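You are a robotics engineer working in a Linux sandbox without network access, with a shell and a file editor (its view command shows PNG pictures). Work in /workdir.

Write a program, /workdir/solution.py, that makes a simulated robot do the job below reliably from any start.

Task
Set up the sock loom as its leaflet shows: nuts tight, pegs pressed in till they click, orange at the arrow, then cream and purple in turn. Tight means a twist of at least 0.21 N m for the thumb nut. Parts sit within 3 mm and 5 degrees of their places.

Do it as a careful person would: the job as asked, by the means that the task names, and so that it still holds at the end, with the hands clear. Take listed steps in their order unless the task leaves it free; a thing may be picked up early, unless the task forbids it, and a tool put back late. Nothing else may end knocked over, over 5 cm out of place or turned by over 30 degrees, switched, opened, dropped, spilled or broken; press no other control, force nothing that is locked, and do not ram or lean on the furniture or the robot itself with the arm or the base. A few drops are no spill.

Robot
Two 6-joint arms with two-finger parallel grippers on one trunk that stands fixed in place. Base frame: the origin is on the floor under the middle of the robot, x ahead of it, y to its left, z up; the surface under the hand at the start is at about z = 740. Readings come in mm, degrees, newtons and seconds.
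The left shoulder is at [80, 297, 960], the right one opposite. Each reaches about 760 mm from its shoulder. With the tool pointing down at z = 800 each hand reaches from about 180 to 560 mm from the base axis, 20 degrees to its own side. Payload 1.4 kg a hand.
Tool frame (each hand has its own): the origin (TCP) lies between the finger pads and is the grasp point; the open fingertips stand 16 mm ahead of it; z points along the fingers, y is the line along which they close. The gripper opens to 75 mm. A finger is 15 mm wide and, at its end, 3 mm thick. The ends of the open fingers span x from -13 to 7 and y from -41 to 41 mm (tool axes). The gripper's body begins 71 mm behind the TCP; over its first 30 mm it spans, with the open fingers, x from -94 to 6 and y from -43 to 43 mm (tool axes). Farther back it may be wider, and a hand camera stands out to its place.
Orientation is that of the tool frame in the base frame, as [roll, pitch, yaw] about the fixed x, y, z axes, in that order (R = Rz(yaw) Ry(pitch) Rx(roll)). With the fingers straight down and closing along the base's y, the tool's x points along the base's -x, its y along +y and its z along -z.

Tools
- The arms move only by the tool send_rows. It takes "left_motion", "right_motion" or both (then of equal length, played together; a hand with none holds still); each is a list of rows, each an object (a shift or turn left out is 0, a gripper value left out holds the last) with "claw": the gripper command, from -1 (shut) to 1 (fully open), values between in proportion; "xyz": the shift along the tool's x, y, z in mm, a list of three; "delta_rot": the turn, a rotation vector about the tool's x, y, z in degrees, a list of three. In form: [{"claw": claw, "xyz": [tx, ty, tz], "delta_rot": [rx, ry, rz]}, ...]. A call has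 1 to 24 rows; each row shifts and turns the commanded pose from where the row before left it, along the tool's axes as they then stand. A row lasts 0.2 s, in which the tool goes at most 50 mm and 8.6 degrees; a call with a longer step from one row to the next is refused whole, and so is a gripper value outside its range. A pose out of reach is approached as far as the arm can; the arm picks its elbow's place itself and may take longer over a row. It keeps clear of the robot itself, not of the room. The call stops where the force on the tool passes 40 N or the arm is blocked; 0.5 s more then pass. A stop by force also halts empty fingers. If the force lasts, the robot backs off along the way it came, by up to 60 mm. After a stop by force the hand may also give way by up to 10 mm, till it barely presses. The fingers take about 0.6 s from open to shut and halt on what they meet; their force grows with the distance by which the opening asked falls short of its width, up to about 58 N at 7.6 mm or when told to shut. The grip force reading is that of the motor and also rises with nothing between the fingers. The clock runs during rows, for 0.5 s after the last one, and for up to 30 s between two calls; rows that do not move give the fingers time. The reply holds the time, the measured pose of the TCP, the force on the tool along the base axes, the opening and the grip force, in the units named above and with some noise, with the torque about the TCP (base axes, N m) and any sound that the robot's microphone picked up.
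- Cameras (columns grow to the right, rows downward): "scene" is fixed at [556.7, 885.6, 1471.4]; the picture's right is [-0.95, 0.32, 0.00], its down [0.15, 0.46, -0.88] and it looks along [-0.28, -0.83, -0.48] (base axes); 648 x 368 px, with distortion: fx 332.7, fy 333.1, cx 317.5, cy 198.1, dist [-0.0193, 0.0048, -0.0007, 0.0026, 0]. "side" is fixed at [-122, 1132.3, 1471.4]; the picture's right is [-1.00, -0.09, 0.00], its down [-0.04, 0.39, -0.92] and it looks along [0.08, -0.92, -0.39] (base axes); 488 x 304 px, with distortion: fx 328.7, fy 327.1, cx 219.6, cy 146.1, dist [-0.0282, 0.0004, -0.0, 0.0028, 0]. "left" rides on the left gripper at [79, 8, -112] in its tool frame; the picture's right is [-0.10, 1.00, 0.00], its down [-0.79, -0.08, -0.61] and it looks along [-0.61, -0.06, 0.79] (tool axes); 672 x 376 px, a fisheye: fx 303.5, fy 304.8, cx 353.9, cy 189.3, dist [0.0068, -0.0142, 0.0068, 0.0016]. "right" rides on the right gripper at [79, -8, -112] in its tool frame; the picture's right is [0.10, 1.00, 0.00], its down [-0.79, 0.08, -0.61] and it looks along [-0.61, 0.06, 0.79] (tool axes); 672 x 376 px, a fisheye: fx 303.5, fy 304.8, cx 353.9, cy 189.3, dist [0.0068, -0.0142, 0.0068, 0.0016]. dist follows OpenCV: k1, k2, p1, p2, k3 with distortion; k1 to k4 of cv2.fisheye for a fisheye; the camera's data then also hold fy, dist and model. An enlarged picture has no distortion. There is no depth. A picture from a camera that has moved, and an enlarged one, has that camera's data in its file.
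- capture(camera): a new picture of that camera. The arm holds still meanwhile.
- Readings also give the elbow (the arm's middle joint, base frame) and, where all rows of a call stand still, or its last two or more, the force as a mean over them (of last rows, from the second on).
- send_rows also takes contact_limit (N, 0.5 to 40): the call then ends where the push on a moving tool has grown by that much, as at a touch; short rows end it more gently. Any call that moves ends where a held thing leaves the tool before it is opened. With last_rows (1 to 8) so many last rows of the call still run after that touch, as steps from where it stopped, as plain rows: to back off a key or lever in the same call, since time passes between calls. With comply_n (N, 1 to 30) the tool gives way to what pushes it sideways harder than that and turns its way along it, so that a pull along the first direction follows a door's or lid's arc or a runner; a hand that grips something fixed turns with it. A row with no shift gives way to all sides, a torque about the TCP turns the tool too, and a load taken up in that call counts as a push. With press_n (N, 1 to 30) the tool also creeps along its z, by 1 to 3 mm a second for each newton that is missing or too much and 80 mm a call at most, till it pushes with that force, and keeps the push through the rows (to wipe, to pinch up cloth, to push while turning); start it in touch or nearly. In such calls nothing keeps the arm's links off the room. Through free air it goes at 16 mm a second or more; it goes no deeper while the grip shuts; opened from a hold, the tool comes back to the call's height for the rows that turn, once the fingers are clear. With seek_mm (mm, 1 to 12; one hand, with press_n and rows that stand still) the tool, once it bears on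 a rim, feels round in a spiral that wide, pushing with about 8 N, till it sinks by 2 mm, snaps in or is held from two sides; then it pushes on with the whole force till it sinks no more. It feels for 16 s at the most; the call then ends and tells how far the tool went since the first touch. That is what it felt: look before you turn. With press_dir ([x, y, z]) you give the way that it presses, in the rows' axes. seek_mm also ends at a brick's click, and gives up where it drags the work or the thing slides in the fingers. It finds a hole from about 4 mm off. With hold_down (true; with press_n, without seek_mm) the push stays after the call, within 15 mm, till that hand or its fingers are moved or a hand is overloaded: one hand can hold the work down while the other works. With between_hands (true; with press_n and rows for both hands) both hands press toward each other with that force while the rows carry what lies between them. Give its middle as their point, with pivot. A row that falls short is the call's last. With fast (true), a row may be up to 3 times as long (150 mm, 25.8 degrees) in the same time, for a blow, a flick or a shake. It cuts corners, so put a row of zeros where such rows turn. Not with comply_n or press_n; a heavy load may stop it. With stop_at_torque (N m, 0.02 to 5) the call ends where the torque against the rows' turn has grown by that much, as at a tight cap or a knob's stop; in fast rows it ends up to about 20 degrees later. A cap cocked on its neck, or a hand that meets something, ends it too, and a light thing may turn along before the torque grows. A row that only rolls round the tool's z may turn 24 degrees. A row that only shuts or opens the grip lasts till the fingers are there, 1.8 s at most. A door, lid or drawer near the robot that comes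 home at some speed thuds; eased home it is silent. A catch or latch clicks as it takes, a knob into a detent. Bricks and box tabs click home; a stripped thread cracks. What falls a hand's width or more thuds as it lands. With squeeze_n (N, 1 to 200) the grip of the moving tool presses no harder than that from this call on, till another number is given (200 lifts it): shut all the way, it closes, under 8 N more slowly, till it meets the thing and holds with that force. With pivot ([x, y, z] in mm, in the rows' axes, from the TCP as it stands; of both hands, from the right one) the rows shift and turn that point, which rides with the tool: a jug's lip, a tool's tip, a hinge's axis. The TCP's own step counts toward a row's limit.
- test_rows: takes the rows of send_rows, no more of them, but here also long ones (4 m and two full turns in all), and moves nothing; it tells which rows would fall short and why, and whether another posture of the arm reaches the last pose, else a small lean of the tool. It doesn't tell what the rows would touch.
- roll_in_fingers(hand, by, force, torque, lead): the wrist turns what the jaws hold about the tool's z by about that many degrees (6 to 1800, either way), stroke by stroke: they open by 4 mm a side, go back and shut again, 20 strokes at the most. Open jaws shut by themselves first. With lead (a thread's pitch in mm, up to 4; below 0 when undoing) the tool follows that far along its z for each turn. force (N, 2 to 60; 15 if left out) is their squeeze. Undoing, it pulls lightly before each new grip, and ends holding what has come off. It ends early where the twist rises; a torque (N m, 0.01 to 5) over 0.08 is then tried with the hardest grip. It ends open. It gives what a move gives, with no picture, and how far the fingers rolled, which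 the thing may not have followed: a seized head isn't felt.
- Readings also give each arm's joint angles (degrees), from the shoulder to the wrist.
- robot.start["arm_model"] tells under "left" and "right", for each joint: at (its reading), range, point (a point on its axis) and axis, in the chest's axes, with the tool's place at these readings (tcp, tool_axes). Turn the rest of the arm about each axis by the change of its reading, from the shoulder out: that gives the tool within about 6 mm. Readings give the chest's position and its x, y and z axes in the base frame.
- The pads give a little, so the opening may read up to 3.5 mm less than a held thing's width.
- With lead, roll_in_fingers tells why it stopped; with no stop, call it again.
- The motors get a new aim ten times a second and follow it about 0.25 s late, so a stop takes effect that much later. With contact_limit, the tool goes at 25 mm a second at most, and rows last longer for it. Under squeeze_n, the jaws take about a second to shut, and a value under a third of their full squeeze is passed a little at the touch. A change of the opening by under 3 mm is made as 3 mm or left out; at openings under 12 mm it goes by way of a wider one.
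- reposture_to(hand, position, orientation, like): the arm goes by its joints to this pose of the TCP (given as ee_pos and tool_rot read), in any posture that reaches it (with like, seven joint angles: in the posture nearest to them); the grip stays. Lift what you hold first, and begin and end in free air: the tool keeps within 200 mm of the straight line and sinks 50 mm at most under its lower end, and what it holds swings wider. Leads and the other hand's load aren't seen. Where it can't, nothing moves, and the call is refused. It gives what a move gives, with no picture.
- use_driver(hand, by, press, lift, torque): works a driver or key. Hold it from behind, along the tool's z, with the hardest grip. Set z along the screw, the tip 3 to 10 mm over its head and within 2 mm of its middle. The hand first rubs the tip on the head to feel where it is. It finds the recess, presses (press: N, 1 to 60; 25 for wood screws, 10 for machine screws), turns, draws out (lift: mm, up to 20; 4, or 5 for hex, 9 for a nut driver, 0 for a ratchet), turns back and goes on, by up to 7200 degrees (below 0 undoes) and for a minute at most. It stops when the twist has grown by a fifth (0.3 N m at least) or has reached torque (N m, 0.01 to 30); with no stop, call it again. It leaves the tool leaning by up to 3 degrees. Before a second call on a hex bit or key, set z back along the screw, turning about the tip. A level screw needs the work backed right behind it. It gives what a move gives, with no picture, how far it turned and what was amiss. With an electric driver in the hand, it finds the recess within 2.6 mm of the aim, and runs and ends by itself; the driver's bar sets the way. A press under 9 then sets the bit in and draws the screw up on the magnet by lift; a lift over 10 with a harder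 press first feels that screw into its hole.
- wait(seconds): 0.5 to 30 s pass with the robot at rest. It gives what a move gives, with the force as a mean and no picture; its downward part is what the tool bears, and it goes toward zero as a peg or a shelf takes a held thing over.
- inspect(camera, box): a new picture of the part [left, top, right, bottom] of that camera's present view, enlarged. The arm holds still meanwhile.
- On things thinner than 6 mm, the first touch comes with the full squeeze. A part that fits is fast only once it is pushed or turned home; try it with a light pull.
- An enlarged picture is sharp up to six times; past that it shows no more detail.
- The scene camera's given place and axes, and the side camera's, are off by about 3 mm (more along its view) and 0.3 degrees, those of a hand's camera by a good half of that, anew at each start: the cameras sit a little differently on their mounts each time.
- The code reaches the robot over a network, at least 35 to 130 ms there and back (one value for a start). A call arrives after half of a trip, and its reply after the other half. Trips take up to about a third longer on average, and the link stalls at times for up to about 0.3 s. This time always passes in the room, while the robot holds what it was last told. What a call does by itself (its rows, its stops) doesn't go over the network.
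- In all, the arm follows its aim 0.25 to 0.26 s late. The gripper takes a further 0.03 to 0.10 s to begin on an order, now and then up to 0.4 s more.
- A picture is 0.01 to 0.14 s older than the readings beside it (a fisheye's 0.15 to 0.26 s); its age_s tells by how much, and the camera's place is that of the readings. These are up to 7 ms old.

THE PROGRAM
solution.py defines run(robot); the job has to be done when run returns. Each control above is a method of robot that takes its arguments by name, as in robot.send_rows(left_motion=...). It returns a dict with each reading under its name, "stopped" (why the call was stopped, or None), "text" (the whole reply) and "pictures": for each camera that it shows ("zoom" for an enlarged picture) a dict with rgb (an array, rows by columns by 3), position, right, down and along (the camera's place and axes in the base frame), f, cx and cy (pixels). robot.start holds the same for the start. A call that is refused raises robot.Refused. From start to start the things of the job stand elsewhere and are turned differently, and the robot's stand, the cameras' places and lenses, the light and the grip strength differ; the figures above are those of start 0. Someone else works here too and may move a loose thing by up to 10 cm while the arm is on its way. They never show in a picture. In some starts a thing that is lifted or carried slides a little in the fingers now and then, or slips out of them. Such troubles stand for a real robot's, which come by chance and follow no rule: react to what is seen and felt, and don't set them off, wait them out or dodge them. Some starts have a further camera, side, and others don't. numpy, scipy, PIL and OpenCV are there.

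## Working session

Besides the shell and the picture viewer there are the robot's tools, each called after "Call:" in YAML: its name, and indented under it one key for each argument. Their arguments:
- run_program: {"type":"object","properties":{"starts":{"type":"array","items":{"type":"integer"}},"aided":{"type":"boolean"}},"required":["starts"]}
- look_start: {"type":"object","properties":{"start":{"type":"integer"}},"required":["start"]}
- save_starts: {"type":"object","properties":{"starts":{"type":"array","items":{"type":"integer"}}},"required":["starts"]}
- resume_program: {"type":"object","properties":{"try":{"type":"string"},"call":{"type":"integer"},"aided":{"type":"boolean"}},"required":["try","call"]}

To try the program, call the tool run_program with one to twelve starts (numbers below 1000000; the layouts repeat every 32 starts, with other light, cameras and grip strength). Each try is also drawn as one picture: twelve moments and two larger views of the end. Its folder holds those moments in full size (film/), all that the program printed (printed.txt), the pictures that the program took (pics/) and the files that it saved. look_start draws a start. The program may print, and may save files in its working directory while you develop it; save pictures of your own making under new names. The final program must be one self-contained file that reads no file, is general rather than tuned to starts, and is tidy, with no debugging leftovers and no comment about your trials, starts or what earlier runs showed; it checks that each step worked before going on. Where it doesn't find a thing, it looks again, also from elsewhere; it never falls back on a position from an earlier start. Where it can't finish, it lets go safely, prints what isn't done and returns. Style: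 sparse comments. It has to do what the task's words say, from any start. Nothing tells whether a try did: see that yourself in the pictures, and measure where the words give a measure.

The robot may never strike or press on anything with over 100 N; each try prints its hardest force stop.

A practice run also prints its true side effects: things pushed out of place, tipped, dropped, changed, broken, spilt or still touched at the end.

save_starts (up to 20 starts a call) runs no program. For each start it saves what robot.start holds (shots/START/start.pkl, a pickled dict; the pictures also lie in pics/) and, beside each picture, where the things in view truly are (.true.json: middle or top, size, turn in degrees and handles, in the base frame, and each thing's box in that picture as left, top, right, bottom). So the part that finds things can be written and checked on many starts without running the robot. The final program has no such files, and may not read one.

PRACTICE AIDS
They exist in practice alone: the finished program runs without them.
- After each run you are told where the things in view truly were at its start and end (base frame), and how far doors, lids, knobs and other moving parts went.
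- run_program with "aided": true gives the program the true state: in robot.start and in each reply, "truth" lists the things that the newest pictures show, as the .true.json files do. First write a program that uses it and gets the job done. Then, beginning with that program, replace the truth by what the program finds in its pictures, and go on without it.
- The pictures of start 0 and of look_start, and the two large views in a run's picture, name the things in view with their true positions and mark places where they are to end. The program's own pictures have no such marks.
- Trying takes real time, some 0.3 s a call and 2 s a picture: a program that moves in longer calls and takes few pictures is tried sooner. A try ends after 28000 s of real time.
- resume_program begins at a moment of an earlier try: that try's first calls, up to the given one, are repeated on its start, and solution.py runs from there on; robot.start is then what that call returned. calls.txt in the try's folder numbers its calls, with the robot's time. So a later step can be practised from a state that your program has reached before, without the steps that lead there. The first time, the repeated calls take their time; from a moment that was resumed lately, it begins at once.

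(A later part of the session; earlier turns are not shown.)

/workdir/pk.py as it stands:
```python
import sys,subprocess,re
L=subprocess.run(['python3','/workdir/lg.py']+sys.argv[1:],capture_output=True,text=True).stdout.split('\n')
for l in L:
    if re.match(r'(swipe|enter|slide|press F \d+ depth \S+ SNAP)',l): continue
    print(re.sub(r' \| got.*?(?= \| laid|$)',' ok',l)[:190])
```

View /workdir/runs/044_start2051/film.png

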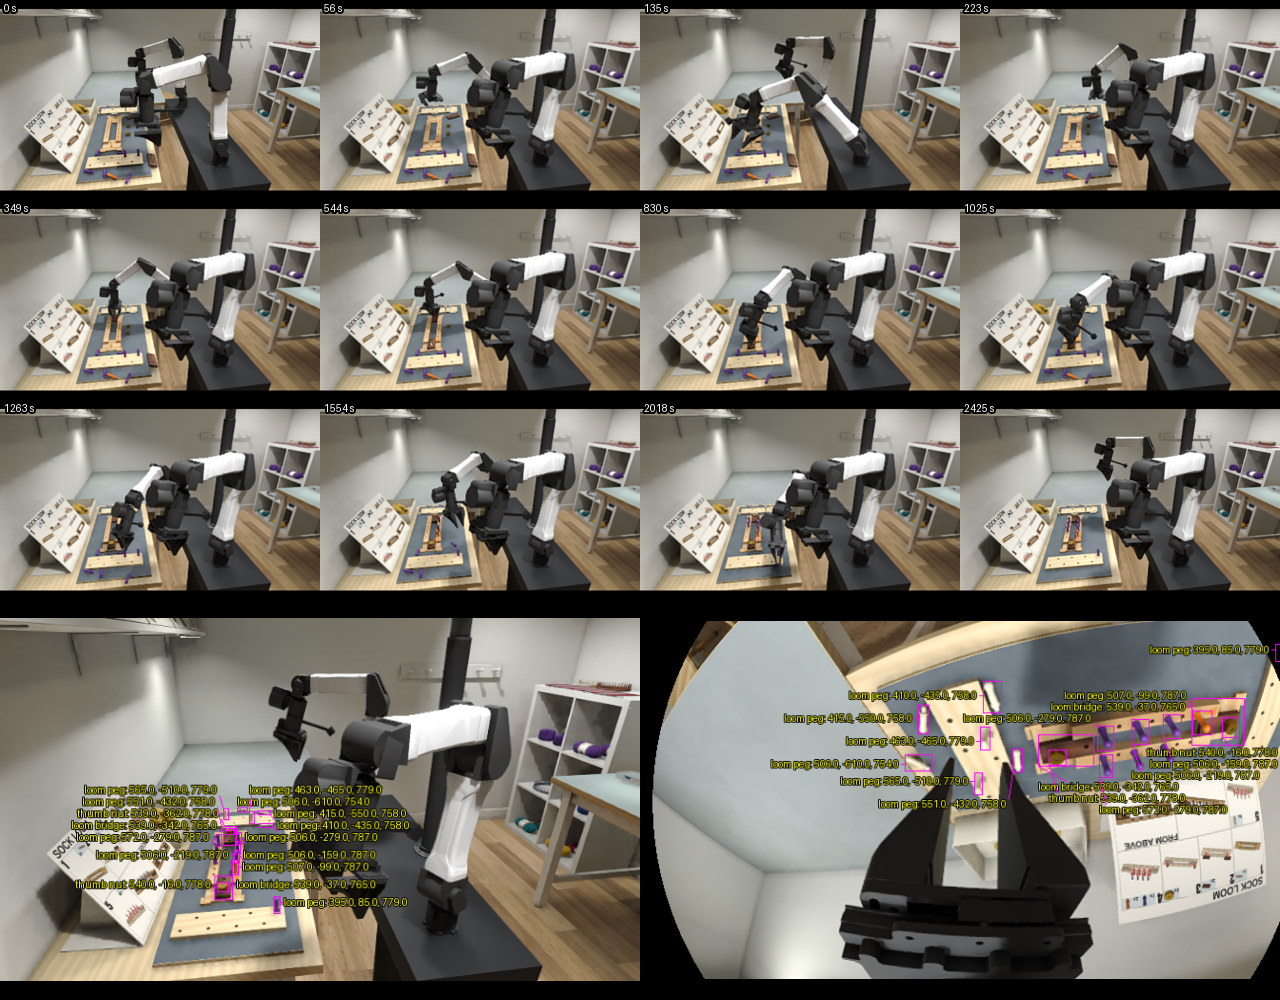

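```bash
cd /workdir && cat src/d_find.py; cat dv.py; cat dbg.py | head -80
```

```text
# ---------------------------------------------------------------- finding things

PEG_COLOURS = ('orange', 'purple', 'cream')
LEAST = {'orange': 0.42, 'purple': 0.42, 'cream': 0.6, 'brass': 0.55, 'brown': 0.5}


class Backdrop:
    """The yarn box, and the leaflet, which leans back from where the table's warm colour ends."""

    def __init__(self):
        self.feet, self.foot, self.slant = np.zeros((0, 2)), 155.0, 0.0

    def note(self, view):
        P = np.stack(np.meshgrid(np.arange(140, 231), np.arange(-10, 311, 20), TABLE_Z), -1)[:, :, 0]
        rgb = sample(view.rgb, view.project(P)) + 8
        warm = np.lib.stride_tricks.sliding_window_view(np.log(rgb[..., 0] / rgb[..., 2]), 17, 1)
        shown = np.minimum.accumulate(view.sees(P) & (unit(view.pos - P)[..., 2] > 0.7), 1)
        fades = (warm[..., :6].min(2) - warm[..., -6:].max(2) > 0.1) & shown[:, 16:]
        self.feet = np.vstack([self.feet, P[np.arange(len(P)), fades.argmax(1) + 9][fades.any(1), :2]])
        if len(self.feet) > 10:
            slants = np.linspace(-0.1, 0.1, 21)
            feet = self.feet[:, 0] - np.outer(slants, self.feet[:, 1])
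            middle = np.median(feet, 1)
            k = np.minimum(np.abs(feet - middle[:, None]), 5).sum(1).argmin()
            self.foot, self.slant = middle[k], slants[k]

    def gap(self, P):
        x, y, z = np.moveaxis(P, -1, 0)
        leaflet = 0.91 * (self.foot + self.slant * y - x) + 0.41 * (z - TABLE_Z)
        return np.minimum(box_gap(P, YARN_BOX), np.maximum(leaflet, -120 - y))


def outline(view, pieces, step):
    """Points along the silhouette of convex pieces, and their outward normals in the picture."""
    hulls = []
    for P in pieces:
        uv = view.project(P)
        order = cv2.convexHull(uv.astype(np.float32), returnPoints=False)[:, 0]
        side = np.roll(uv[order], -1, 0) - uv[order]
        length = norm(side, axis=1) + 1e-9
        hulls.append((P[order], uv[order], side[:, ::-1] * [1, -1] / length[:, None], length))
    points, normals = [], []
    for P, _, out, length in hulls:
        ends = np.cumsum(length)
        along = np.arange(step / 2, min(ends[-1], 4000), step)
        k = np.searchsorted(ends, along)
        Q = P[k] + (np.roll(P, -1, 0) - P)[k] * (1 - (ends[k] - along) / length[k])[:, None]
        beside = view.project(Q) + 1.5 * out[k]
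        bare = np.all([(beside @ n.T - (uv * n).sum(1)).max(1) > 0 for _, uv, n, _ in hulls], 0)
        points.append(Q[bare])
        normals.append(out[k][bare])
    return np.vstack(points), np.vstack(normals)


def find_edges(view, P, normals, reach, colour):
    """Along each normal: the offset of the likeliest edge of something of this colour, its strength and its sidedness."""
    t = np.arange(-int(reach) - 3, int(reach) + 4)
    uv = view.project(P)[:, None] + normals[:, None] * t[:, None]
    S, like = sample(view.rgb, uv) + 14, sample(view.like[colour], uv)
    slope = norm((S[:, 2:] - S[:, :-2]) / S.mean(1, keepdims=True) @ CONTRAST, axis=2)
    before, here, after = slope[:, 1:-3], slope[:, 2:-2], slope[:, 3:-1]
    inside, outside = like[:, :-6], like[:, 6:]
    merit = here / (here + 0.1) * (here >= before) * (here > after) * (0.3 + inside) * (1.3 - 0.8 * outside)
    pick = np.arange(len(P)), (merit * np.exp(-0.5 * (t[3:-3] / reach) ** 2)).argmax(1)
    bulge = np.maximum(2 * here[pick] - before[pick] - after[pick], 1e-6)
    offset = t[3:-3][pick[1]] + np.clip(0.5 * (after[pick] - before[pick]) / bulge, -0.5, 0.5)
    return offset, ramp(here[pick], 0.015, 0.08) * (merit[pick] > 0), (inside - outside)[pick]


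def trace(view, thing, shifts, turns, reaches):
    """Moves the thing's silhouette onto the picture's edges; the score is the share of it that finds them."""
    scale = view.scale(thing.middle())
    spread = np.zeros((6, 6))
    spread[:3, :3], spread[3:, 3:] = shifts, np.radians(turns)
    found, x = thing.moved(thing.p, thing.R), np.zeros(6)
    found.score = 0.0
    for reach in reaches:
        P, normals = outline(view, [place(found.p, found.R, s) for s in SHAPES[thing.kind]], max(1.5, 1.2 * scale))
        seen = view.sees(P)
        found.seen = seen.mean() if len(P) else 0.0
        if found.seen < 0.4:
            return found
        P, normals, reach = P[seen], normals[seen], max(2.0, reach * scale)
        offset, strength, _ = find_edges(view, P, normals, reach, thing.colour)
        J = np.einsum('ij,ijk->ik', normals, pixel_jacobian(view.f, view.pos, view.axes, P, found.p)[1]) @ spread
        step, noise = np.zeros(6), max(0.7, 0.3 * scale)
        for width in (reach, reach / 2, reach / 3, reach / 4):
            weight = strength / (1 + ((offset - J @ step) / max(width, noise)) ** 2) ** 2 / (1.5 * noise) ** 2
            step = np.linalg.solve(J.T * weight @ J + np.eye(6), J.T * weight @ offset - x)
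        x = x + step
        found.p, found.R = thing.p + (spread @ x)[:3], expm((spread @ x)[3:]) @ thing.R
    found.score = np.mean(strength * np.exp(-0.5 * ((offset - J @ step) / noise) ** 2))
    return found


def coloured(view, thing):
    core = thing.beads()[:, :3]
    core = core[view.sees(core)]
    return ramp(sample(view.like[thing.colour], view.project(core)).mean(), 0.15, 0.6) if len(core) else 0.0


def fit(view, thing, shift_sd, turn_sd, reaches=(5, 3, 2, 1.2, 0.8)):
    found = trace(view, thing, np.diag(shift_sd), np.diag(turn_sd), reaches)
    found.score *= coloured(view, found)
    return found


def peg_frame(towards_ball):
    z = unit(towards_ball)
    x = unit(np.cross([0.36, 0.48, 0.8], z))
    return np.array([x, np.cross(z, x), z]).T


def on_floor(view, uv, height):
    for z in (RAIL_Z, RACK_Z, PLATE_Z, MAT_Z, TABLE_Z):
        P = view.on_plane(uv, z + height)
        if floor_at(P) >= z:
            break
    return P


def bars(view, backdrop):
    """Middles, directions and colours of peg-sized bars in the picture, as seen from above."""
    corners = view.on_plane(np.argwhere(view.free[::24, ::24])[:, ::-1] * 24, MAT_Z + 7)[:, :2]
    low = np.clip(np.maximum(corners.min(0), view.pos[:2] - 300), (-260, -500), (100, 400))
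    high = np.maximum(np.minimum(np.minimum(corners.max(0), view.pos[:2] + 300), (235, 470)), low + 60)
    X, Y = np.meshgrid(np.arange(low[0], high[0]), np.arange(low[1], high[1]))
    P = np.stack([X, Y, np.full(X.shape, MAT_Z + 7)], -1)
    uv = view.project(P)
    below = view.on_plane(uv, TABLE_Z + 7)
    over_table = on_table(below, -4) & (backdrop.gap(below) > -5)
    valid = (view.sees(P) & over_table & (unit(view.pos - P)[..., 2] > 0.6)).astype(np.float32)
    image = np.log(sample(view.rgb, uv) + 14) @ CONTRAST
    gx, gy = (cv2.Sobel(image, -1, a, 1 - a, scale=0.25) for a in (1, 0))
    xx, xy, yy = (gx * gx).sum(2), (gx * gy).sum(2), (gy * gy).sum(2)
    likes = [sample(view.like[c], uv) * valid for c in PEG_COLOURS]
    U, V = np.meshgrid(np.arange(-32, 33), np.arange(-32, 33))
    angles, best, which = np.radians(np.arange(0, 180, 9)), np.zeros(X.shape, np.float32), np.zeros(X.shape + (2,), int)
    for turn, a in enumerate(angles):
        c, s = float(np.cos(a)), float(np.sin(a))
        along, across = U * c + V * s, V * c - U * s

        def mean(values, mask):
            return cv2.filter2D(values, -1, mask.astype(np.float32) / mask.sum(), borderType=cv2.BORDER_CONSTANT)

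        def edges(i, j):
            right, wrong = xx * i * i + 2 * xy * i * j + yy * j * j, xx * j * j - 2 * xy * i * j + yy * i * i
            slope = (np.sqrt(np.abs(right)) - 0.5 * np.sqrt(np.abs(wrong))).clip(0)
            return cv2.dilate(slope / (slope + 0.06) * valid, np.ones((3, 3), np.uint8))

        flank, end = edges(-s, c), edges(c, s)
        flanks = np.minimum(*[mean(flank, (np.abs(along) < 20) & (np.abs(across - d) < 0.8)) for d in (6, -6)])
        ends = np.minimum(*[mean(end, (np.abs(along - d) < 1.5) & (np.abs(across) < 3)) for d in (26, -26)])
        for colour, like in enumerate(likes):
            score = (flanks + 0.5 * ends) * mean(like, (np.abs(along) < 24) & (np.abs(across) < 3.5))
            which[score > best] = turn, colour
            best = np.maximum(best, score)
    peaks = np.argwhere((best > 0.4) & (best == cv2.dilate(best, np.ones((11, 11), np.uint8))))
    for i, j in sorted(peaks, key=lambda peak: -best[tuple(peak)])[:22]:
        a, colour = which[i, j]
        yield P[i, j], np.array([np.cos(angles[a]), np.sin(angles[a]), 0]), PEG_COLOURS[colour]


def lying_peg(view, middle, way, colour):
    head, collar = on_floor(view, view.project(middle + 19 * way), HEAD), on_floor(view, view.project(middle - 15 * way), 7.5)
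    return fit(view, Thing('peg', colour, head, peg_frame(head - collar)), (4, 4, 0.4), (1.5, 1.5, 10))


def ground_gap(thing):
    spheres = thing.beads()
    return (box_gap(spheres[:, :3], GROUND) - spheres[:, 3] + 0.4).min()


def tilted(view, level):
    """The thing as found lying level, unless it fits clearly better when propped up on something."""
    if not 0.7 * LEAST[level.colour] < level.score < 0.85:
        return level
    free = level
    for _ in range(1 + (ground_gap(level) < -6)):
        free = fit(view, free, (5, 5, 4), (14, 14, 8), (5, 3, 2, 1.2, 0.8))
        free.p = free.p - (view.pos - free.middle()) / (view.pos - free.middle())[2] * ground_gap(free)
    free = fit(view, free, (2, 2, 0.5), (6, 6, 4), (2, 1.2, 0.8))
    lead = 0.08 if ground_gap(level) > -6 else -0.1
    return free if free.score > level.score + lead and norm(logm(free.R @ level.R.T)[:2]) < 0.6 else level


def peg_in(hole, colour, score=1.0):
    return Thing('peg', colour, hole - PEG_COLLAR * UP, np.eye(3), score)


def standing_peg(view, hole):
    core = view.project(peg_in(hole, None).beads()[:7, :3])
    colour = next((c for c in PEG_COLOURS[:2] if sample(view.like[c], core).mean() > 0.5), 'cream')
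    return peg_in(hole, colour, max(0.01, fit(view, peg_in(hole, colour), (0.8, 0.8, 1), (1, 1, 1), (2.5, 1.5, 1, 0.8)).score))


def blobs(view, colour, width, z):
    size = int(width * view.f / max(view.pos[2] - z, 100)) | 1
    mask = cv2.morphologyEx(((view.like[colour] > 0.5) * view.free).astype(np.uint8), cv2.MORPH_OPEN, np.ones((size, size), np.uint8))
    for contour in cv2.findContours(mask, cv2.RETR_EXTERNAL, cv2.CHAIN_APPROX_NONE)[0]:
        (x, y), (a, b), turn = cv2.minAreaRect(view.on_plane(contour[:, 0], z)[:, :2].astype(np.float32))
        if on_table(np.array([x, y]), 0):
            yield np.array([x, y, z]), max(a, b), min(a, b), turn + 90 * (b > a)


def lying_nut(view, middle):
    return fit(view, Thing('nut', 'brass', on_floor(view, view.project(middle), 10) + 5 * UP, np.eye(3)), (5, 5, 0.4), (1, 1, 1))


def lying_bridge(view, middle, turn):
    guess = Thing('bridge', 'brown', on_floor(view, view.project(middle), 6) + rot('z', turn) @ [-20, 0, 6], rot('z', turn))
    found = tilted(view, fit(view, guess, (6, 6, 0.4), (1, 1, 8), (9, 6, 4, 2, 1.2, 0.8)))
    ways = [found, found.moved(found.at(40, 0, 0), found.R @ rot('z', 180))]
    return min(ways, key=lambda t: hole_shade(view, t.p, t.R, 3.8) + hole_shade(view, t.at(HOLE_SPAN, 0, 0), t.R, 4.2))


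def lying_thing(view, kind, colour, middle, way):
    if kind == 'bridge':
        return lying_bridge(view, middle, heading(way))
    if kind == 'nut':
        return tilted(view, lying_nut(view, middle))
    return max((tilted(view, lying_peg(view, middle, s * way, colour)) for s in (1, -1)), key=lambda t: t.score)


def hole_shade(view, p, R, radius):
    """Brightness within a would-be hole against that round it."""
    inner, outer = (sample(view.rgb, view.project(place(p, R, lathe((0, r))))).mean() + 5 for r in (0.55 * radius, radius + 2.5))
    return inner / outer


def overlap(a, b):
    A, B = a.beads(), b.beads()
    return (A[:, None, 3] + B[:, 3] - norm(A[:, None, :3] - B[:, :3], axis=2)).max()


def hidden(view, P, things, margin):
    """Which points lie in line with these things in this view."""
    spheres = np.vstack([np.zeros((0, 4))] + [t.beads() for t in things])
    off = norm(np.cross(unit(P[:, None] - view.pos), spheres[:, :3] - view.pos), axis=2)
    return np.any(off < spheres[:, 3] + margin, 1)


def alike(a, b):
    return a.colour == b.colour and norm(a.p - b.p) < 8


def lying_things(view, known, backdrop, least):
    guesses = [(t.kind, t.colour, t.middle(), t.R[:, 2 if t.kind == 'peg' else 0]) for t in known]
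    guesses += [('peg', colour, middle, way) for middle, way, colour in bars(view, backdrop)]
    for middle, length, width, _ in blobs(view, 'brass', 4, MAT_Z + 8):
        if 14 < width and length < 75:
            guesses.append(('nut', 'brass', middle, UP))
    for middle, length, width, turn in blobs(view, 'brown', 12, MAT_Z + 8):
        if 25 < width < 75 and 60 < length < 125:
            guesses.append(('bridge', 'brown', middle, rot('z', turn)[:, 0]))
    kept = []
    for thing in sorted((lying_thing(view, *guess) for guess in guesses), key=lambda t: -t.score * (1 + t.seen)):
        free = ground_gap(thing) > -2 and backdrop.gap(thing.middle()) > 5
        bar = (least if free else LEAST)[thing.colour]
        if any(t.colour == thing.colour and norm(t.middle() - thing.middle()) < 7 for t in known):
            credible = thing.score > min(bar, LEAST[thing.colour] - 0.1) and thing.seen > 0.6
        else:
            credible = thing.score > bar and thing.seen > 0.9
        possible = on_table(thing.middle(), 3) and backdrop.gap(thing.middle()) > 2
        if credible and possible and unit(view.pos - thing.middle())[2] > 0.55 and all(overlap(thing, other) < 5 for other in kept):
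            kept.append(thing)
    return kept
import sys,pickle,glob,cv2,numpy as np
from mont import mont
import importlib.util
def module():
    src=''.join(open(f).read() for f in sorted(glob.glob('/workdir/src/*.py')))
    open('/workdir/v/sol_mod.py','w').write(src); sys.path.insert(0,'/workdir/v'); import sol_mod; return sol_mod
def load(run):
    V=[];f=open(f'/workdir/runs/{run}/views.pkl','rb')
    while True:
        try: V.append(pickle.load(f))
        except EOFError: break
    F=sorted(glob.glob(f'/workdir/runs/{run}/pics/*zoom*.png'),key=lambda s:int(s.split('/')[-1].split('_')[0]))
    W={d['n']:d for d in V}; V=[]
    for n,name in enumerate(F): V.append(dict(W[n] if n in W else V[-1],file=name,n=n))
    try:
        f=open(f'/workdir/runs/{run}/extra.pkl','rb')
        while True:
            n,T=pickle.load(f); V[n].setdefault('extra',[]).extend(T)
    except (EOFError,FileNotFoundError): pass
    try:
        f=open(f'/workdir/runs/{run}/after.pkl','rb')
        while True:
            n,T=pickle.load(f); V[n]['things']=T
    except (EOFError,FileNotFoundError): pass
    for d in V:
        if d.get('held'):
            k,c,p,R,s=d['held'];P,Q=d['tool'];d['things']=d['things']+[(k,c,P+Q@p,Q@R,s)]
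    return V
def view(S,d):
    d=dict(d);d['rgb']=cv2.imread(d['file'])[...,::-1]
    v=S.View(d,d.get('mount') or S.camera_mount(d['hand']),d['opening']);v.pos,v.axes=d['pos'],d['axes'];v.raw=d['rgb'][...,::-1].copy();return v
def draw(S,v,im,things,col=(0,255,0)):
    for k,c,p,R,s in things:
        for part in S.SHAPES[k]:
            uv=v.project(S.place(p,R,part))
            if np.abs(uv).max()<3000: cv2.polylines(im,[cv2.convexHull((uv*8).astype(np.int32))],True,col,1,cv2.LINE_AA,3)
if __name__=='__main__':
    S=module();V=load(sys.argv[1]);ims=[]
    for i in sys.argv[4:]:
        d=V[int(i.rstrip('te'))];v=view(S,d);im=v.raw
        if i.endswith('t'): draw(S,v,im,d['things']+d.get('extra',[]))
        if i.endswith('e'): draw(S,v,im,d.get('extra',[]))
        if d.get('mask'): im[v.free<.5]//=2
        im=im[::-1,::-1].copy();cv2.putText(im,'%s %s'%(i,d['tag']),(10,30),0,1,(0,0,255),2);ims.append(im)
    mont(ims,'/workdir/v/a.png',int(sys.argv[2]),float(sys.argv[3]))
# ---- debugging layer
import pickle, time, re, builtins, resource
LOG=open('log.txt','w')
def print(*a): builtins.print(*a,file=LOG,flush=True)
np.set_printoptions(precision=1, suppress=True, linewidth=170)
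NVIEW=[0]; TAG=['']; LAST={}; VERBOSE=1
def _picture(self, box):
    r=self.listen(self.robot.inspect(camera=self.hand, box=[int(v) for v in box])); pic=r['pictures']['zoom']
    view=View(pic,self.mount,self.opening); LAST['pic']=(pic,r.get('truth')); view.n=NVIEW[0]; NVIEW[0]+=1
    return view
Arm.picture=_picture
def _logged(f):
    def g(self,*a,**k):
        p,R=self.pose(); view=f(self,*a,**k); p1,R1=self.pose(); pic,truth=LAST['pic']
        d=dict(n=view.n,tag=TAG[0],hand=self.hand,f=pic['f'],cx=pic['cx'],cy=pic['cy'],pos=view.pos,axes=view.axes,tool=(p1,R1),before=(p,R),opening=self.opening,holes=getattr(view,'holes',-1),tint=np.median(self.casts,0),mount=self.mount,edges=getattr(view,'edges',-1),
               q=self.q,motor=self.motor,cmd=self.cmd,errors=self.errors,truth=truth,t=LAST.get('t'),things=[(t.kind,t.colour,t.p,t.R,t.score) for t in self.things],
               held=None if self.held is None else (self.held.kind,self.held.colour,self.held.p,self.held.R,self.held.score))
        with open('views.pkl','ab') as fh: pickle.dump(d,fh)
        if VERBOSE>1 and d['holes']>=0: print('  view',view.n,TAG[0],self.hand,'holes',view.holes,'edges',getattr(view,'edges',0),'jump',p1-p,'%.2f'%np.degrees(norm(logm(R1@R.T))))
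        return view
    return g
Arm.look=_logged(Arm.look); Arm.zoom=_logged(Arm.zoom)
def note(view,things):
    with open('extra.pkl','ab') as fh: pickle.dump((view.n,[(t.kind,t.colour,t.p,t.R,t.score) for t in things]),fh)
_read=Arm.read
class TimeUp(BaseException): pass
CAP=[4600]
def read(self,reply,halted=False):
    LAST['t']=reply['time_s']; self.reply=reply
    if reply['time_s']>CAP[0]: CAP[0]=1e9; raise TimeUp()
    odd=[l for l in reply['text'].split('\n') if l and not re.match(r'(left|right)_(ee_pos|tool_rot|ft_force|torque|width|grasp_force|joint angles|elbow): [^a-z]*$|chest|head pan|time_s|stops so far|(left|right)_mean force|(left|right) joints allow',l)]
    if odd and reply['time_s']>0 and VERBOSE: print('      ! t%.0f'%reply['time_s'],*odd)
    return _read(self,reply,halted)
Arm.read=read
def info(a,tag,*more):
    r=a.reply;h=a.hand;p,R=a.pose()
    print(tag,'t%.1f'%r['time_s'],p,'F',np.array(r[h+'_ft_force']),'e',a.cmd-a.motor,'w',a.opening,r[h+'_grasp_force'],*more)
```

```bash
cd /workdir && cat src/c_view.py; python3 pk.py 044_start2056 | tail -50
```

```text
# ---------------------------------------------------------------- pictures

MAT_HUE = np.array([-0.1, 0.05])
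CONTRAST = np.array([[0.33, 1.5, 0.6], [0.33, 0, -1.2], [0.33, -1.5, 0.6]], np.float32)


def sample(image, uv):
    flat = np.asarray(uv, np.float32).reshape(-1, 2)
    padded = np.pad(flat, ((0, -len(flat) % 512 + 512), (0, 0))).reshape(-1, 512, 2)
    out = cv2.remap(image, padded, None, cv2.INTER_LINEAR, borderMode=cv2.BORDER_REPLICATE)
    return out.reshape((-1,) + image.shape[2:])[:len(flat)].reshape(np.shape(uv)[:-1] + image.shape[2:])


def ramp(value, zero, one):
    return np.clip((value - zero) / (one - zero), 0, 1)


class View:
    def __init__(self, picture, mount, opening):
        self.rgb = cv2.GaussianBlur(picture['rgb'].astype(np.float32), (0, 0), 0.8)
        self.f, self.centre = picture['f'], np.array([picture['cx'], picture['cy']])
        self.pos, self.axes = mount
        free = np.zeros(self.rgb.shape[:2], np.uint8)
        free[3:-3, 3:-3] = 1
        pieces = [(finger(z) + [0, opening / 2, 0]) * [1, s, 1] for z in ((16, 0, -12), (-12, -33, -60)) for s in (1, -1)]
        for piece in pieces + [block(-97, 8, -62, 62, -60, -100)]:
            cv2.fillConvexPoly(free, cv2.convexHull(self.project(piece).astype(np.int32)), 0)
        self.free = cv2.erode(free, np.ones((int(self.f / 45) | 1,) * 2, np.uint8)).astype(np.float32)

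    def hues(self):
        logs = np.log(self.rgb + 8)
        return logs[..., ::2] - logs[..., 1:2]

    def cast(self):
        """The camera's colour cast, in a list that is empty unless the mat shows it plainly."""
        P = np.stack(grid(range(-195, 135, 8), range(-400, 400, 8), [MAT_Z]), -1)
        seen = sample(self.hues(), self.project(P[self.sees(P) & (floor_at(P) == MAT_Z)])) - MAT_HUE
        alike = seen[np.abs(seen - np.median(seen, 0)).max(1) < 0.08] if len(seen) > 200 else []
        return [np.median(alike, 0)] if len(alike) > len(seen) / 2 else []

    def balance(self, tint):
        red, blue = np.moveaxis((self.hues() - tint).astype(np.float32), -1, 0)
        warm, glare = red - blue, 0.25 * ramp(self.rgb[..., 0], 225, 250)
        self.like = {
            'purple': ramp(red + blue, 0.1, 0.45) * ramp(blue, 0, 0.12), 'orange': ramp(red + glare, 0.4, 0.6) * ramp(blue, -0.3, -0.5),
            'cream': ramp(warm, -0.08, 0.03) * ramp(warm, 0.5, 0.35) * ramp(red + blue, 0.1, 0),
            'brass': np.maximum(ramp(blue, -0.5, -0.8) * ramp(red, 0.55, 0.4), ramp(self.rgb[..., :2].min(2), 225, 245)),
            'brown': ramp(red, 0.02, 0.12) * ramp(red + blue, -0.1, -0.03) * ramp(blue, 0.15, 0.03) * ramp(red, 0.7, 0.55)}

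    def slopes(self):
        return np.hypot(*np.gradient(np.log(self.rgb + 14).mean(2)))

    def scale(self, P):
        return self.f / max((P - self.pos) @ self.axes[:, 2], 30.0)

    def project(self, P):
        X = (P - self.pos) @ self.axes
        return X[..., :2] / np.maximum(X[..., 2:], 1.0) * self.f + self.centre

    def sees(self, P):
        return sample(self.free, self.project(P)) > 0.99

    def on_plane(self, uv, z):
        d = (np.asarray(uv, float) - self.centre) / self.f
        ray = np.concatenate([d, np.ones(d.shape[:-1] + (1,))], -1) @ self.axes.T
        return self.pos + ray * ((z - self.pos[2]) / np.minimum(ray[..., 2:], -1e-3))


def pixel_jacobian(f, pos, axes, P, pivot):
    """Pixels of P, and how they move as P shifts and turns about pivot."""
    X = (P - pos) @ axes
    depth = np.maximum(X[:, 2], 30.0)
    uv = X[:, :2] / depth[:, None]
    D = np.zeros((len(P), 2, 3))
    D[:, 0, 0] = D[:, 1, 1] = 1
    D[:, :, 2] = -uv
    D = D * (f / depth)[:, None, None] @ axes.T
    return uv * f, np.concatenate([D, np.cross((P - pivot)[:, None], D)], 2)


def dark_spots(view):
    red = view.rgb[..., 0]
    size = int(np.clip(15 * view.f / max(view.pos[2] - RAIL_Z, 90), 15, 121)) | 1
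    ground = cv2.morphologyEx(red, cv2.MORPH_CLOSE, np.ones((size, size), np.uint8))
    t = np.radians(np.arange(0, 360, 15))
    spots = []
    for level in (0.62, 0.75):
        for contour in cv2.findContours((red < level * ground).astype(np.uint8), cv2.RETR_LIST, cv2.CHAIN_APPROX_NONE)[0]:
            area = cv2.contourArea(contour)
            if not 15 < area < size * size or len(contour) < 8:
                continue
            (x, y), (a, b), turn = cv2.fitEllipse(contour)
            known = any(np.hypot(x - s[0], y - s[1]) < a / 2 for s in spots)
            if known or abs(area / (np.pi * a * b / 4 + 1e-9) - 1) > 0.08 or a < 0.33 * b:
                continue
            pad = 3 + 0.08 * a
            ring = np.c_[(a / 2 + pad) * np.cos(t), (b / 2 + pad) * np.sin(t)] @ rot('z', turn)[:2, :2].T + [x, y]
            rim = sample(view.rgb, ring)
            inside = ring.min() > 0 and np.all(ring.max(0) < np.array(red.shape[::-1]) - 1)
            if inside and np.all(rim[:, 0] > 0.9 * rim[:, 2]) and rim[:, 0].min() > 0.55 * np.median(rim[:, 0]):
                spots.append((x, y, b))
    return np.array(spots).reshape(-1, 3)


def hole_misfit(view, seen, holes):
    """How the holes' pixels move with the camera, and how far off they are, both in units of their noise."""
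    uv, J = pixel_jacobian(view.f, view.pos, view.axes, holes, view.pos)
    return -J.reshape(-1, 6) / 0.3, (seen - view.centre - uv).ravel() / 0.3


def edge_misfit(view, cov, reach):
    """The same for the top edges of the bright wood and the dark mat, where they are foreseen well enough."""
    P, out = EDGES[:, :3], EDGES[:, 3:]
    sight = unit(view.pos - P)
    useful = view.sees(P) & (sight[:, 2] > 0.45) & ((P[:, 2] > MAT_Z) | ((sight * out).sum(1) < -0.05))
    P, out = P[useful], out[useful]
    J = pixel_jacobian(view.f, view.pos, view.axes, P, view.pos)[1]
    normals = unit(apply(J[..., :3], np.cross(UP, out)))[:, ::-1] * [1, -1]
    scale = (normals * apply(J[..., :3], out)).sum(1)
    J = -np.einsum('ij,ijk->ik', normals, J) / scale[:, None]
    t = np.arange(-reach - 0.4, reach + 0.41, 0.1)
    light = sample(view.rgb[..., 0], view.project(P[:, None] + t[:, None] * out[:, None])) + 14
    drop = (light[:, :-8] - light[:, 8:]) / light.max(1, keepdims=True) * np.where(P[:, 2:] > MAT_Z, 1, -1)
    k = drop.argmax(1)
    good = (drop.max(1) > 0.05 * np.abs(scale).clip(1, 3)) & (k > 0) & (k < drop.shape[1] - 1) & ((J @ cov * J).sum(1) < 2.5 ** 2)
    noise = np.hypot(0.5, 0.8 / scale)
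    return (J / noise[:, None])[good], (t[k + 4] / noise)[good]


def match_holes(view, cov, spots):
    """Pairs dark spots with the kit's holes, growing each guess as far as one camera pose explains it."""
    info = np.linalg.inv(cov)

    def predict(d, P):
        pos = view.pos + d[:3]
        uv, J = pixel_jacobian(view.f, pos, expm(d[3:]) @ view.axes, P, pos)
        return uv + view.centre, -J

    def fit(pairs, d, steps):
        seen, holes = np.array(pairs).T
        for _ in range(steps):
            uv, J = predict(d, HOLES[holes])
            J, r = J.reshape(-1, 6) / 0.3, (spots[seen, :2] - uv).ravel() / 0.3
            post = np.linalg.inv(info + J.T @ J)
            step = post @ (J.T @ r - info @ d)
            step /= max(1.0, norm(step[3:]) / 0.2)
            d = d + step
        return d, post, np.sum((r - J @ step) ** 2) + d @ info @ d

    def distances(d, post):
        uv, J = predict(d, HOLES)
        S = J @ post @ J.transpose(0, 2, 1)
        S = S + np.eye(2) * (0.6 + 0.05 * np.sqrt(S[:, 0, 0] + S[:, 1, 1]))[:, None, None] ** 2
        r = spots[:, None, :2] - uv
        m = np.einsum('ijk,jkl,ijl->ij', r, np.linalg.inv(S), r)
        m[:, (HOLES - view.pos - d[:3]) @ view.axes[:, 2] < 40] = np.inf
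        return m, np.log(np.linalg.det(S))

    first = distances(np.zeros(6), cov)[0]
    guesses = []
    for i in np.argsort(1e3 * (first.min(1) > 16) - spots[:, 2])[::max(1, len(spots) // 5)]:
        for j in np.nonzero(first[i] < 16)[0]:
            if any((i, j) in pairs for _, pairs in guesses):
                continue
            pairs, d = [(i, j)], np.zeros(6)
            while True:
                d, post, misfit = fit(pairs, d, 3 if len(pairs) < 3 else 1)
                m, spread = distances(d, post)
                m[[a for a, _ in pairs]] = m[:, [b for _, b in pairs]] = np.inf
                if misfit > 60 + 8 * len(pairs) or m.min() > 14:
                    break
                pairs.append(np.unravel_index(np.where(m <= 14, m + spread, np.inf).argmin(), m.shape))
            d, post, misfit = fit(pairs, d, 3)
            guesses.append((9 * len(pairs) - misfit / 2 + np.linalg.slogdet(post @ info)[1] / 2, pairs))
    guesses.sort(key=lambda g: -g[0])
    if not guesses or any(score > guesses[0][0] - 5 and not set(pairs) & set(guesses[0][1]) for score, pairs in guesses[1:]):
        return 0.0, []
    return guesses[0]


t109 PICK left brown [-172.9 160.1 756.3] h-14 e-1 s0.94 yaw -14 lean 29 side -0 open 60 w 43 cost 1.1 d0.7 v24 ok
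! t133 stopped in row 4 (left hand): the held thing left the tool; 
Trouble: stopped in row 4 (left hand): the held thing left the tool;  | recover t134 [-202.6 168.3 781.7] w 34.3 v25 | laid yaw 20 lean 31 side -1 [-153.7 121.6 809.4]
t158 PICK right brown [-157.5 -144.2 757.1] h-143 e-1 s0.86 yaw 37 lean 11 side 0 open 60 w 43 cost 0.2 d0.7 v27 ok
rails [(759.5, 759.5)] | on stud yaw -91 lean 9 side 5 t216
confirm brown [-125.8 133.3 763.3] h20 e0 s0.94 True t227
t227 PICK left brown [-174.2 152.1 755.6] h-11 e-1 s0.82 yaw -11 lean 39 side -1 open 51 w 43 cost 3.4 d0.7 v35
Trouble: the fingers did not shut on the bridge | recover t249 [-187.1 155. 767.9] w 36.3 v36
t266 PICK left brown [-174.9 153.4 755.3] h-11 e3 s0.89 yaw -11 lean 53 side 1 open 60 w 43 cost 6.3 d0.7 v39
Trouble: the fingers did not shut on the bridge | recover t290 [-201.3 157.3 766.8] w 36.3 v40
t309 PICK left brown [-174.2 152.6 756.8] h-11 e0 s0.70 yaw -11 lean 15 side 0 open 60 w 43 cost 4.6 d0.7 v43 ok
rails [(760.3, 760.5)] | on stud yaw -89 lean 15 side 6 t379
t379 PICK left brass [-133.9 -19.3 759.6] h1 e5 s0.88 yaw -89 lean 34 side 5 open 45 w 27 cost 0.4 d0.7 v47 ok
t430 tighten [0. 173. 785.]
tight left yaw 68 lean 10 side 0 44 [0.09, 0.06, 0.07, 0.06, 0.08, 0.05, 0.06, 0.09, 0.31, 0.21, 0.3, 0.34, 0.41, 0.5]
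t699 PICK right brass [-142. 65.8 759. ] h-0 e-0 s0.87 yaw -60 lean 20 side -0 open 45 w 27 cost 0.2 d0.7 v52 ok
t749 tighten [0. -173. 785.]
tight right yaw 102 lean 0 side 0 43 [0.08, 0.1, 0.09, 0.09, 0.09, 0.08, 0.04, 0.1, 0.04, 0.38, 0.28, 0.42, 0.47, 0.55]
t1005 PICK left orange [-16.4 427. 747. ] h171 e-2 s0.62 yaw -9 lean 8 side -0 open 20 w 13 cost 20.1 d0.7 head v57 ok
t1221 PICK left purple STAND [-77. 275. 779.] h-180 e90 s0.87 yaw -105 lean 30 side 0 open 23 w 13 cost 4.9 d0.7 head v96 ok
t1272 PICK right purple [-94.5 239.9 757.7] h7 e-1 s0.86 yaw 7 lean 51 side 0 open 20 w 13 cost 9.6 d0.7 head v100 ok
t1354 PICK left purple [-186.6 332.1 757.9] h-116 e-1 s0.74 yaw 64 lean -11 side -0 open 20 w 13 cost 12.7 d0.7 head v106 ok
t1427 PICK left purple [6.4 376.2 757.3] h-103 e0 s0.62 yaw 77 lean -5 side -10 open 27 w 13 cost 15.6 d0.7 head v112 ok
t1524 CARRY left purple [3.4 246.3 761. ] h171 e-5 s0.62 yaw -11 lean 26 side 18 open 26 w 10 cost 5.1 d0.7 v121
! t1554 stopped in row 2 (left hand): the held thing left the tool; 
Trouble: stopped in row 2 (left hand): the held thing left the tool;  | recover t1554 [0.1 234.4 778.3] w 0.0 v123
t1572 CARRY left purple [37.2 235.8 757.8] h-151 e-1 s0.65 yaw -69 lean 40 side -1 open 59 w 51 cost 4.3 d0.7 v126 ok | laid yaw -140 lean 20 side 0 [-149.4 81.2 803.7]
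t1618 PICK right purple [-153.8 78.4 758.1] h136 e-1 s0.78 yaw -44 lean -6 side -0 open 27 w 13 cost 8.0 d0.7 head v129 ok
t1692 CARRY left purple [119.7 344.9 758.1] h-87 e-2 s0.77 yaw 11 lean 40 side -2 open 67 w 51 cost 3.1 d0.7 v135 ok | laid yaw 60 lean 20 side 0 [-126.8 109.3 801.7]
confirm purple [-121.1 114.8 757.9] h-35 e2 s0.68 True t1741
t1741 PICK right purple [-121.7 113.5 757.7] h-36 e-1 s0.79 yaw 144 lean -11 side -0 open 27 w 13 cost 9.3 d0.7 head v139 ok
t1825 CARRY left purple [5.8 243.2 758. ] h179 e-1 s0.63 yaw -91 lean 30 side -1 open 67 w 51 cost 2.6 d0.7 v145 ok
! t1870 left hand out of reach, approached as far as the arm can: row 1 (row 1: the arm can't take that pose from this posture; short by 0.0 mm and 3.0 degrees)
! t1871 heard: thud
Trouble: the pose is out of reach | recover t1871 [-177.8 32.2 770.2] w 67.1 v147
confirm purple [-177.5 29.5 757.9] h-110 e0 s0.63 False t1909
t1938 survey {'brown': 0, 'brass': 0, 'orange': 0, 'purple': 0, 'cream': 8, None: 0} v162
t1969 survey {'brown': 0, 'brass': 0, 'orange': 0, 'purple': 0, 'cream': 8, None: 0} v169
t2013 survey {'brown': 0, 'brass': 0, 'orange': 0, 'purple': 0, 'cream': 8, None: 0} v177
t2056 survey {'brown': 0, 'brass': 0, 'orange': 0, 'purple': 0, 'cream': 8, None: 0} v187
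t2106 survey {'brown': 0, 'brass': 0, 'orange': 0, 'purple': 0, 'cream': 8, None: 0} v196
t2148 survey {'brown': 0, 'brass': 0, 'orange': 0, 'purple': 0, 'cream': 8, None: 0} v204
t2186 survey {'brown': 0, 'brass': 0, 'orange': 0, 'purple': 0, 'cream': 8, None: 0} v212
t2225 survey {'brown': 0, 'brass': 0, 'orange': 0, 'purple': 0, 'cream': 8, None: 0} v220
t2259 survey {'brown': 0, 'brass': 0, 'orange': 0, 'purple': 0, 'cream': 8, None: 0} v228
t2301 survey {'brown': 0, 'brass': 0, 'orange': 0, 'purple': 0, 'cream': 8, None: 0} v238
Not done: 1 x purple peg not fitted; 8 x cream peg not fitted
END t2308 open {'brown': 0, 'brass': 0, 'orange': 0, 'purple': 1, 'cream': 8} tight 2 fails 5 cpu 259 MB 322
```

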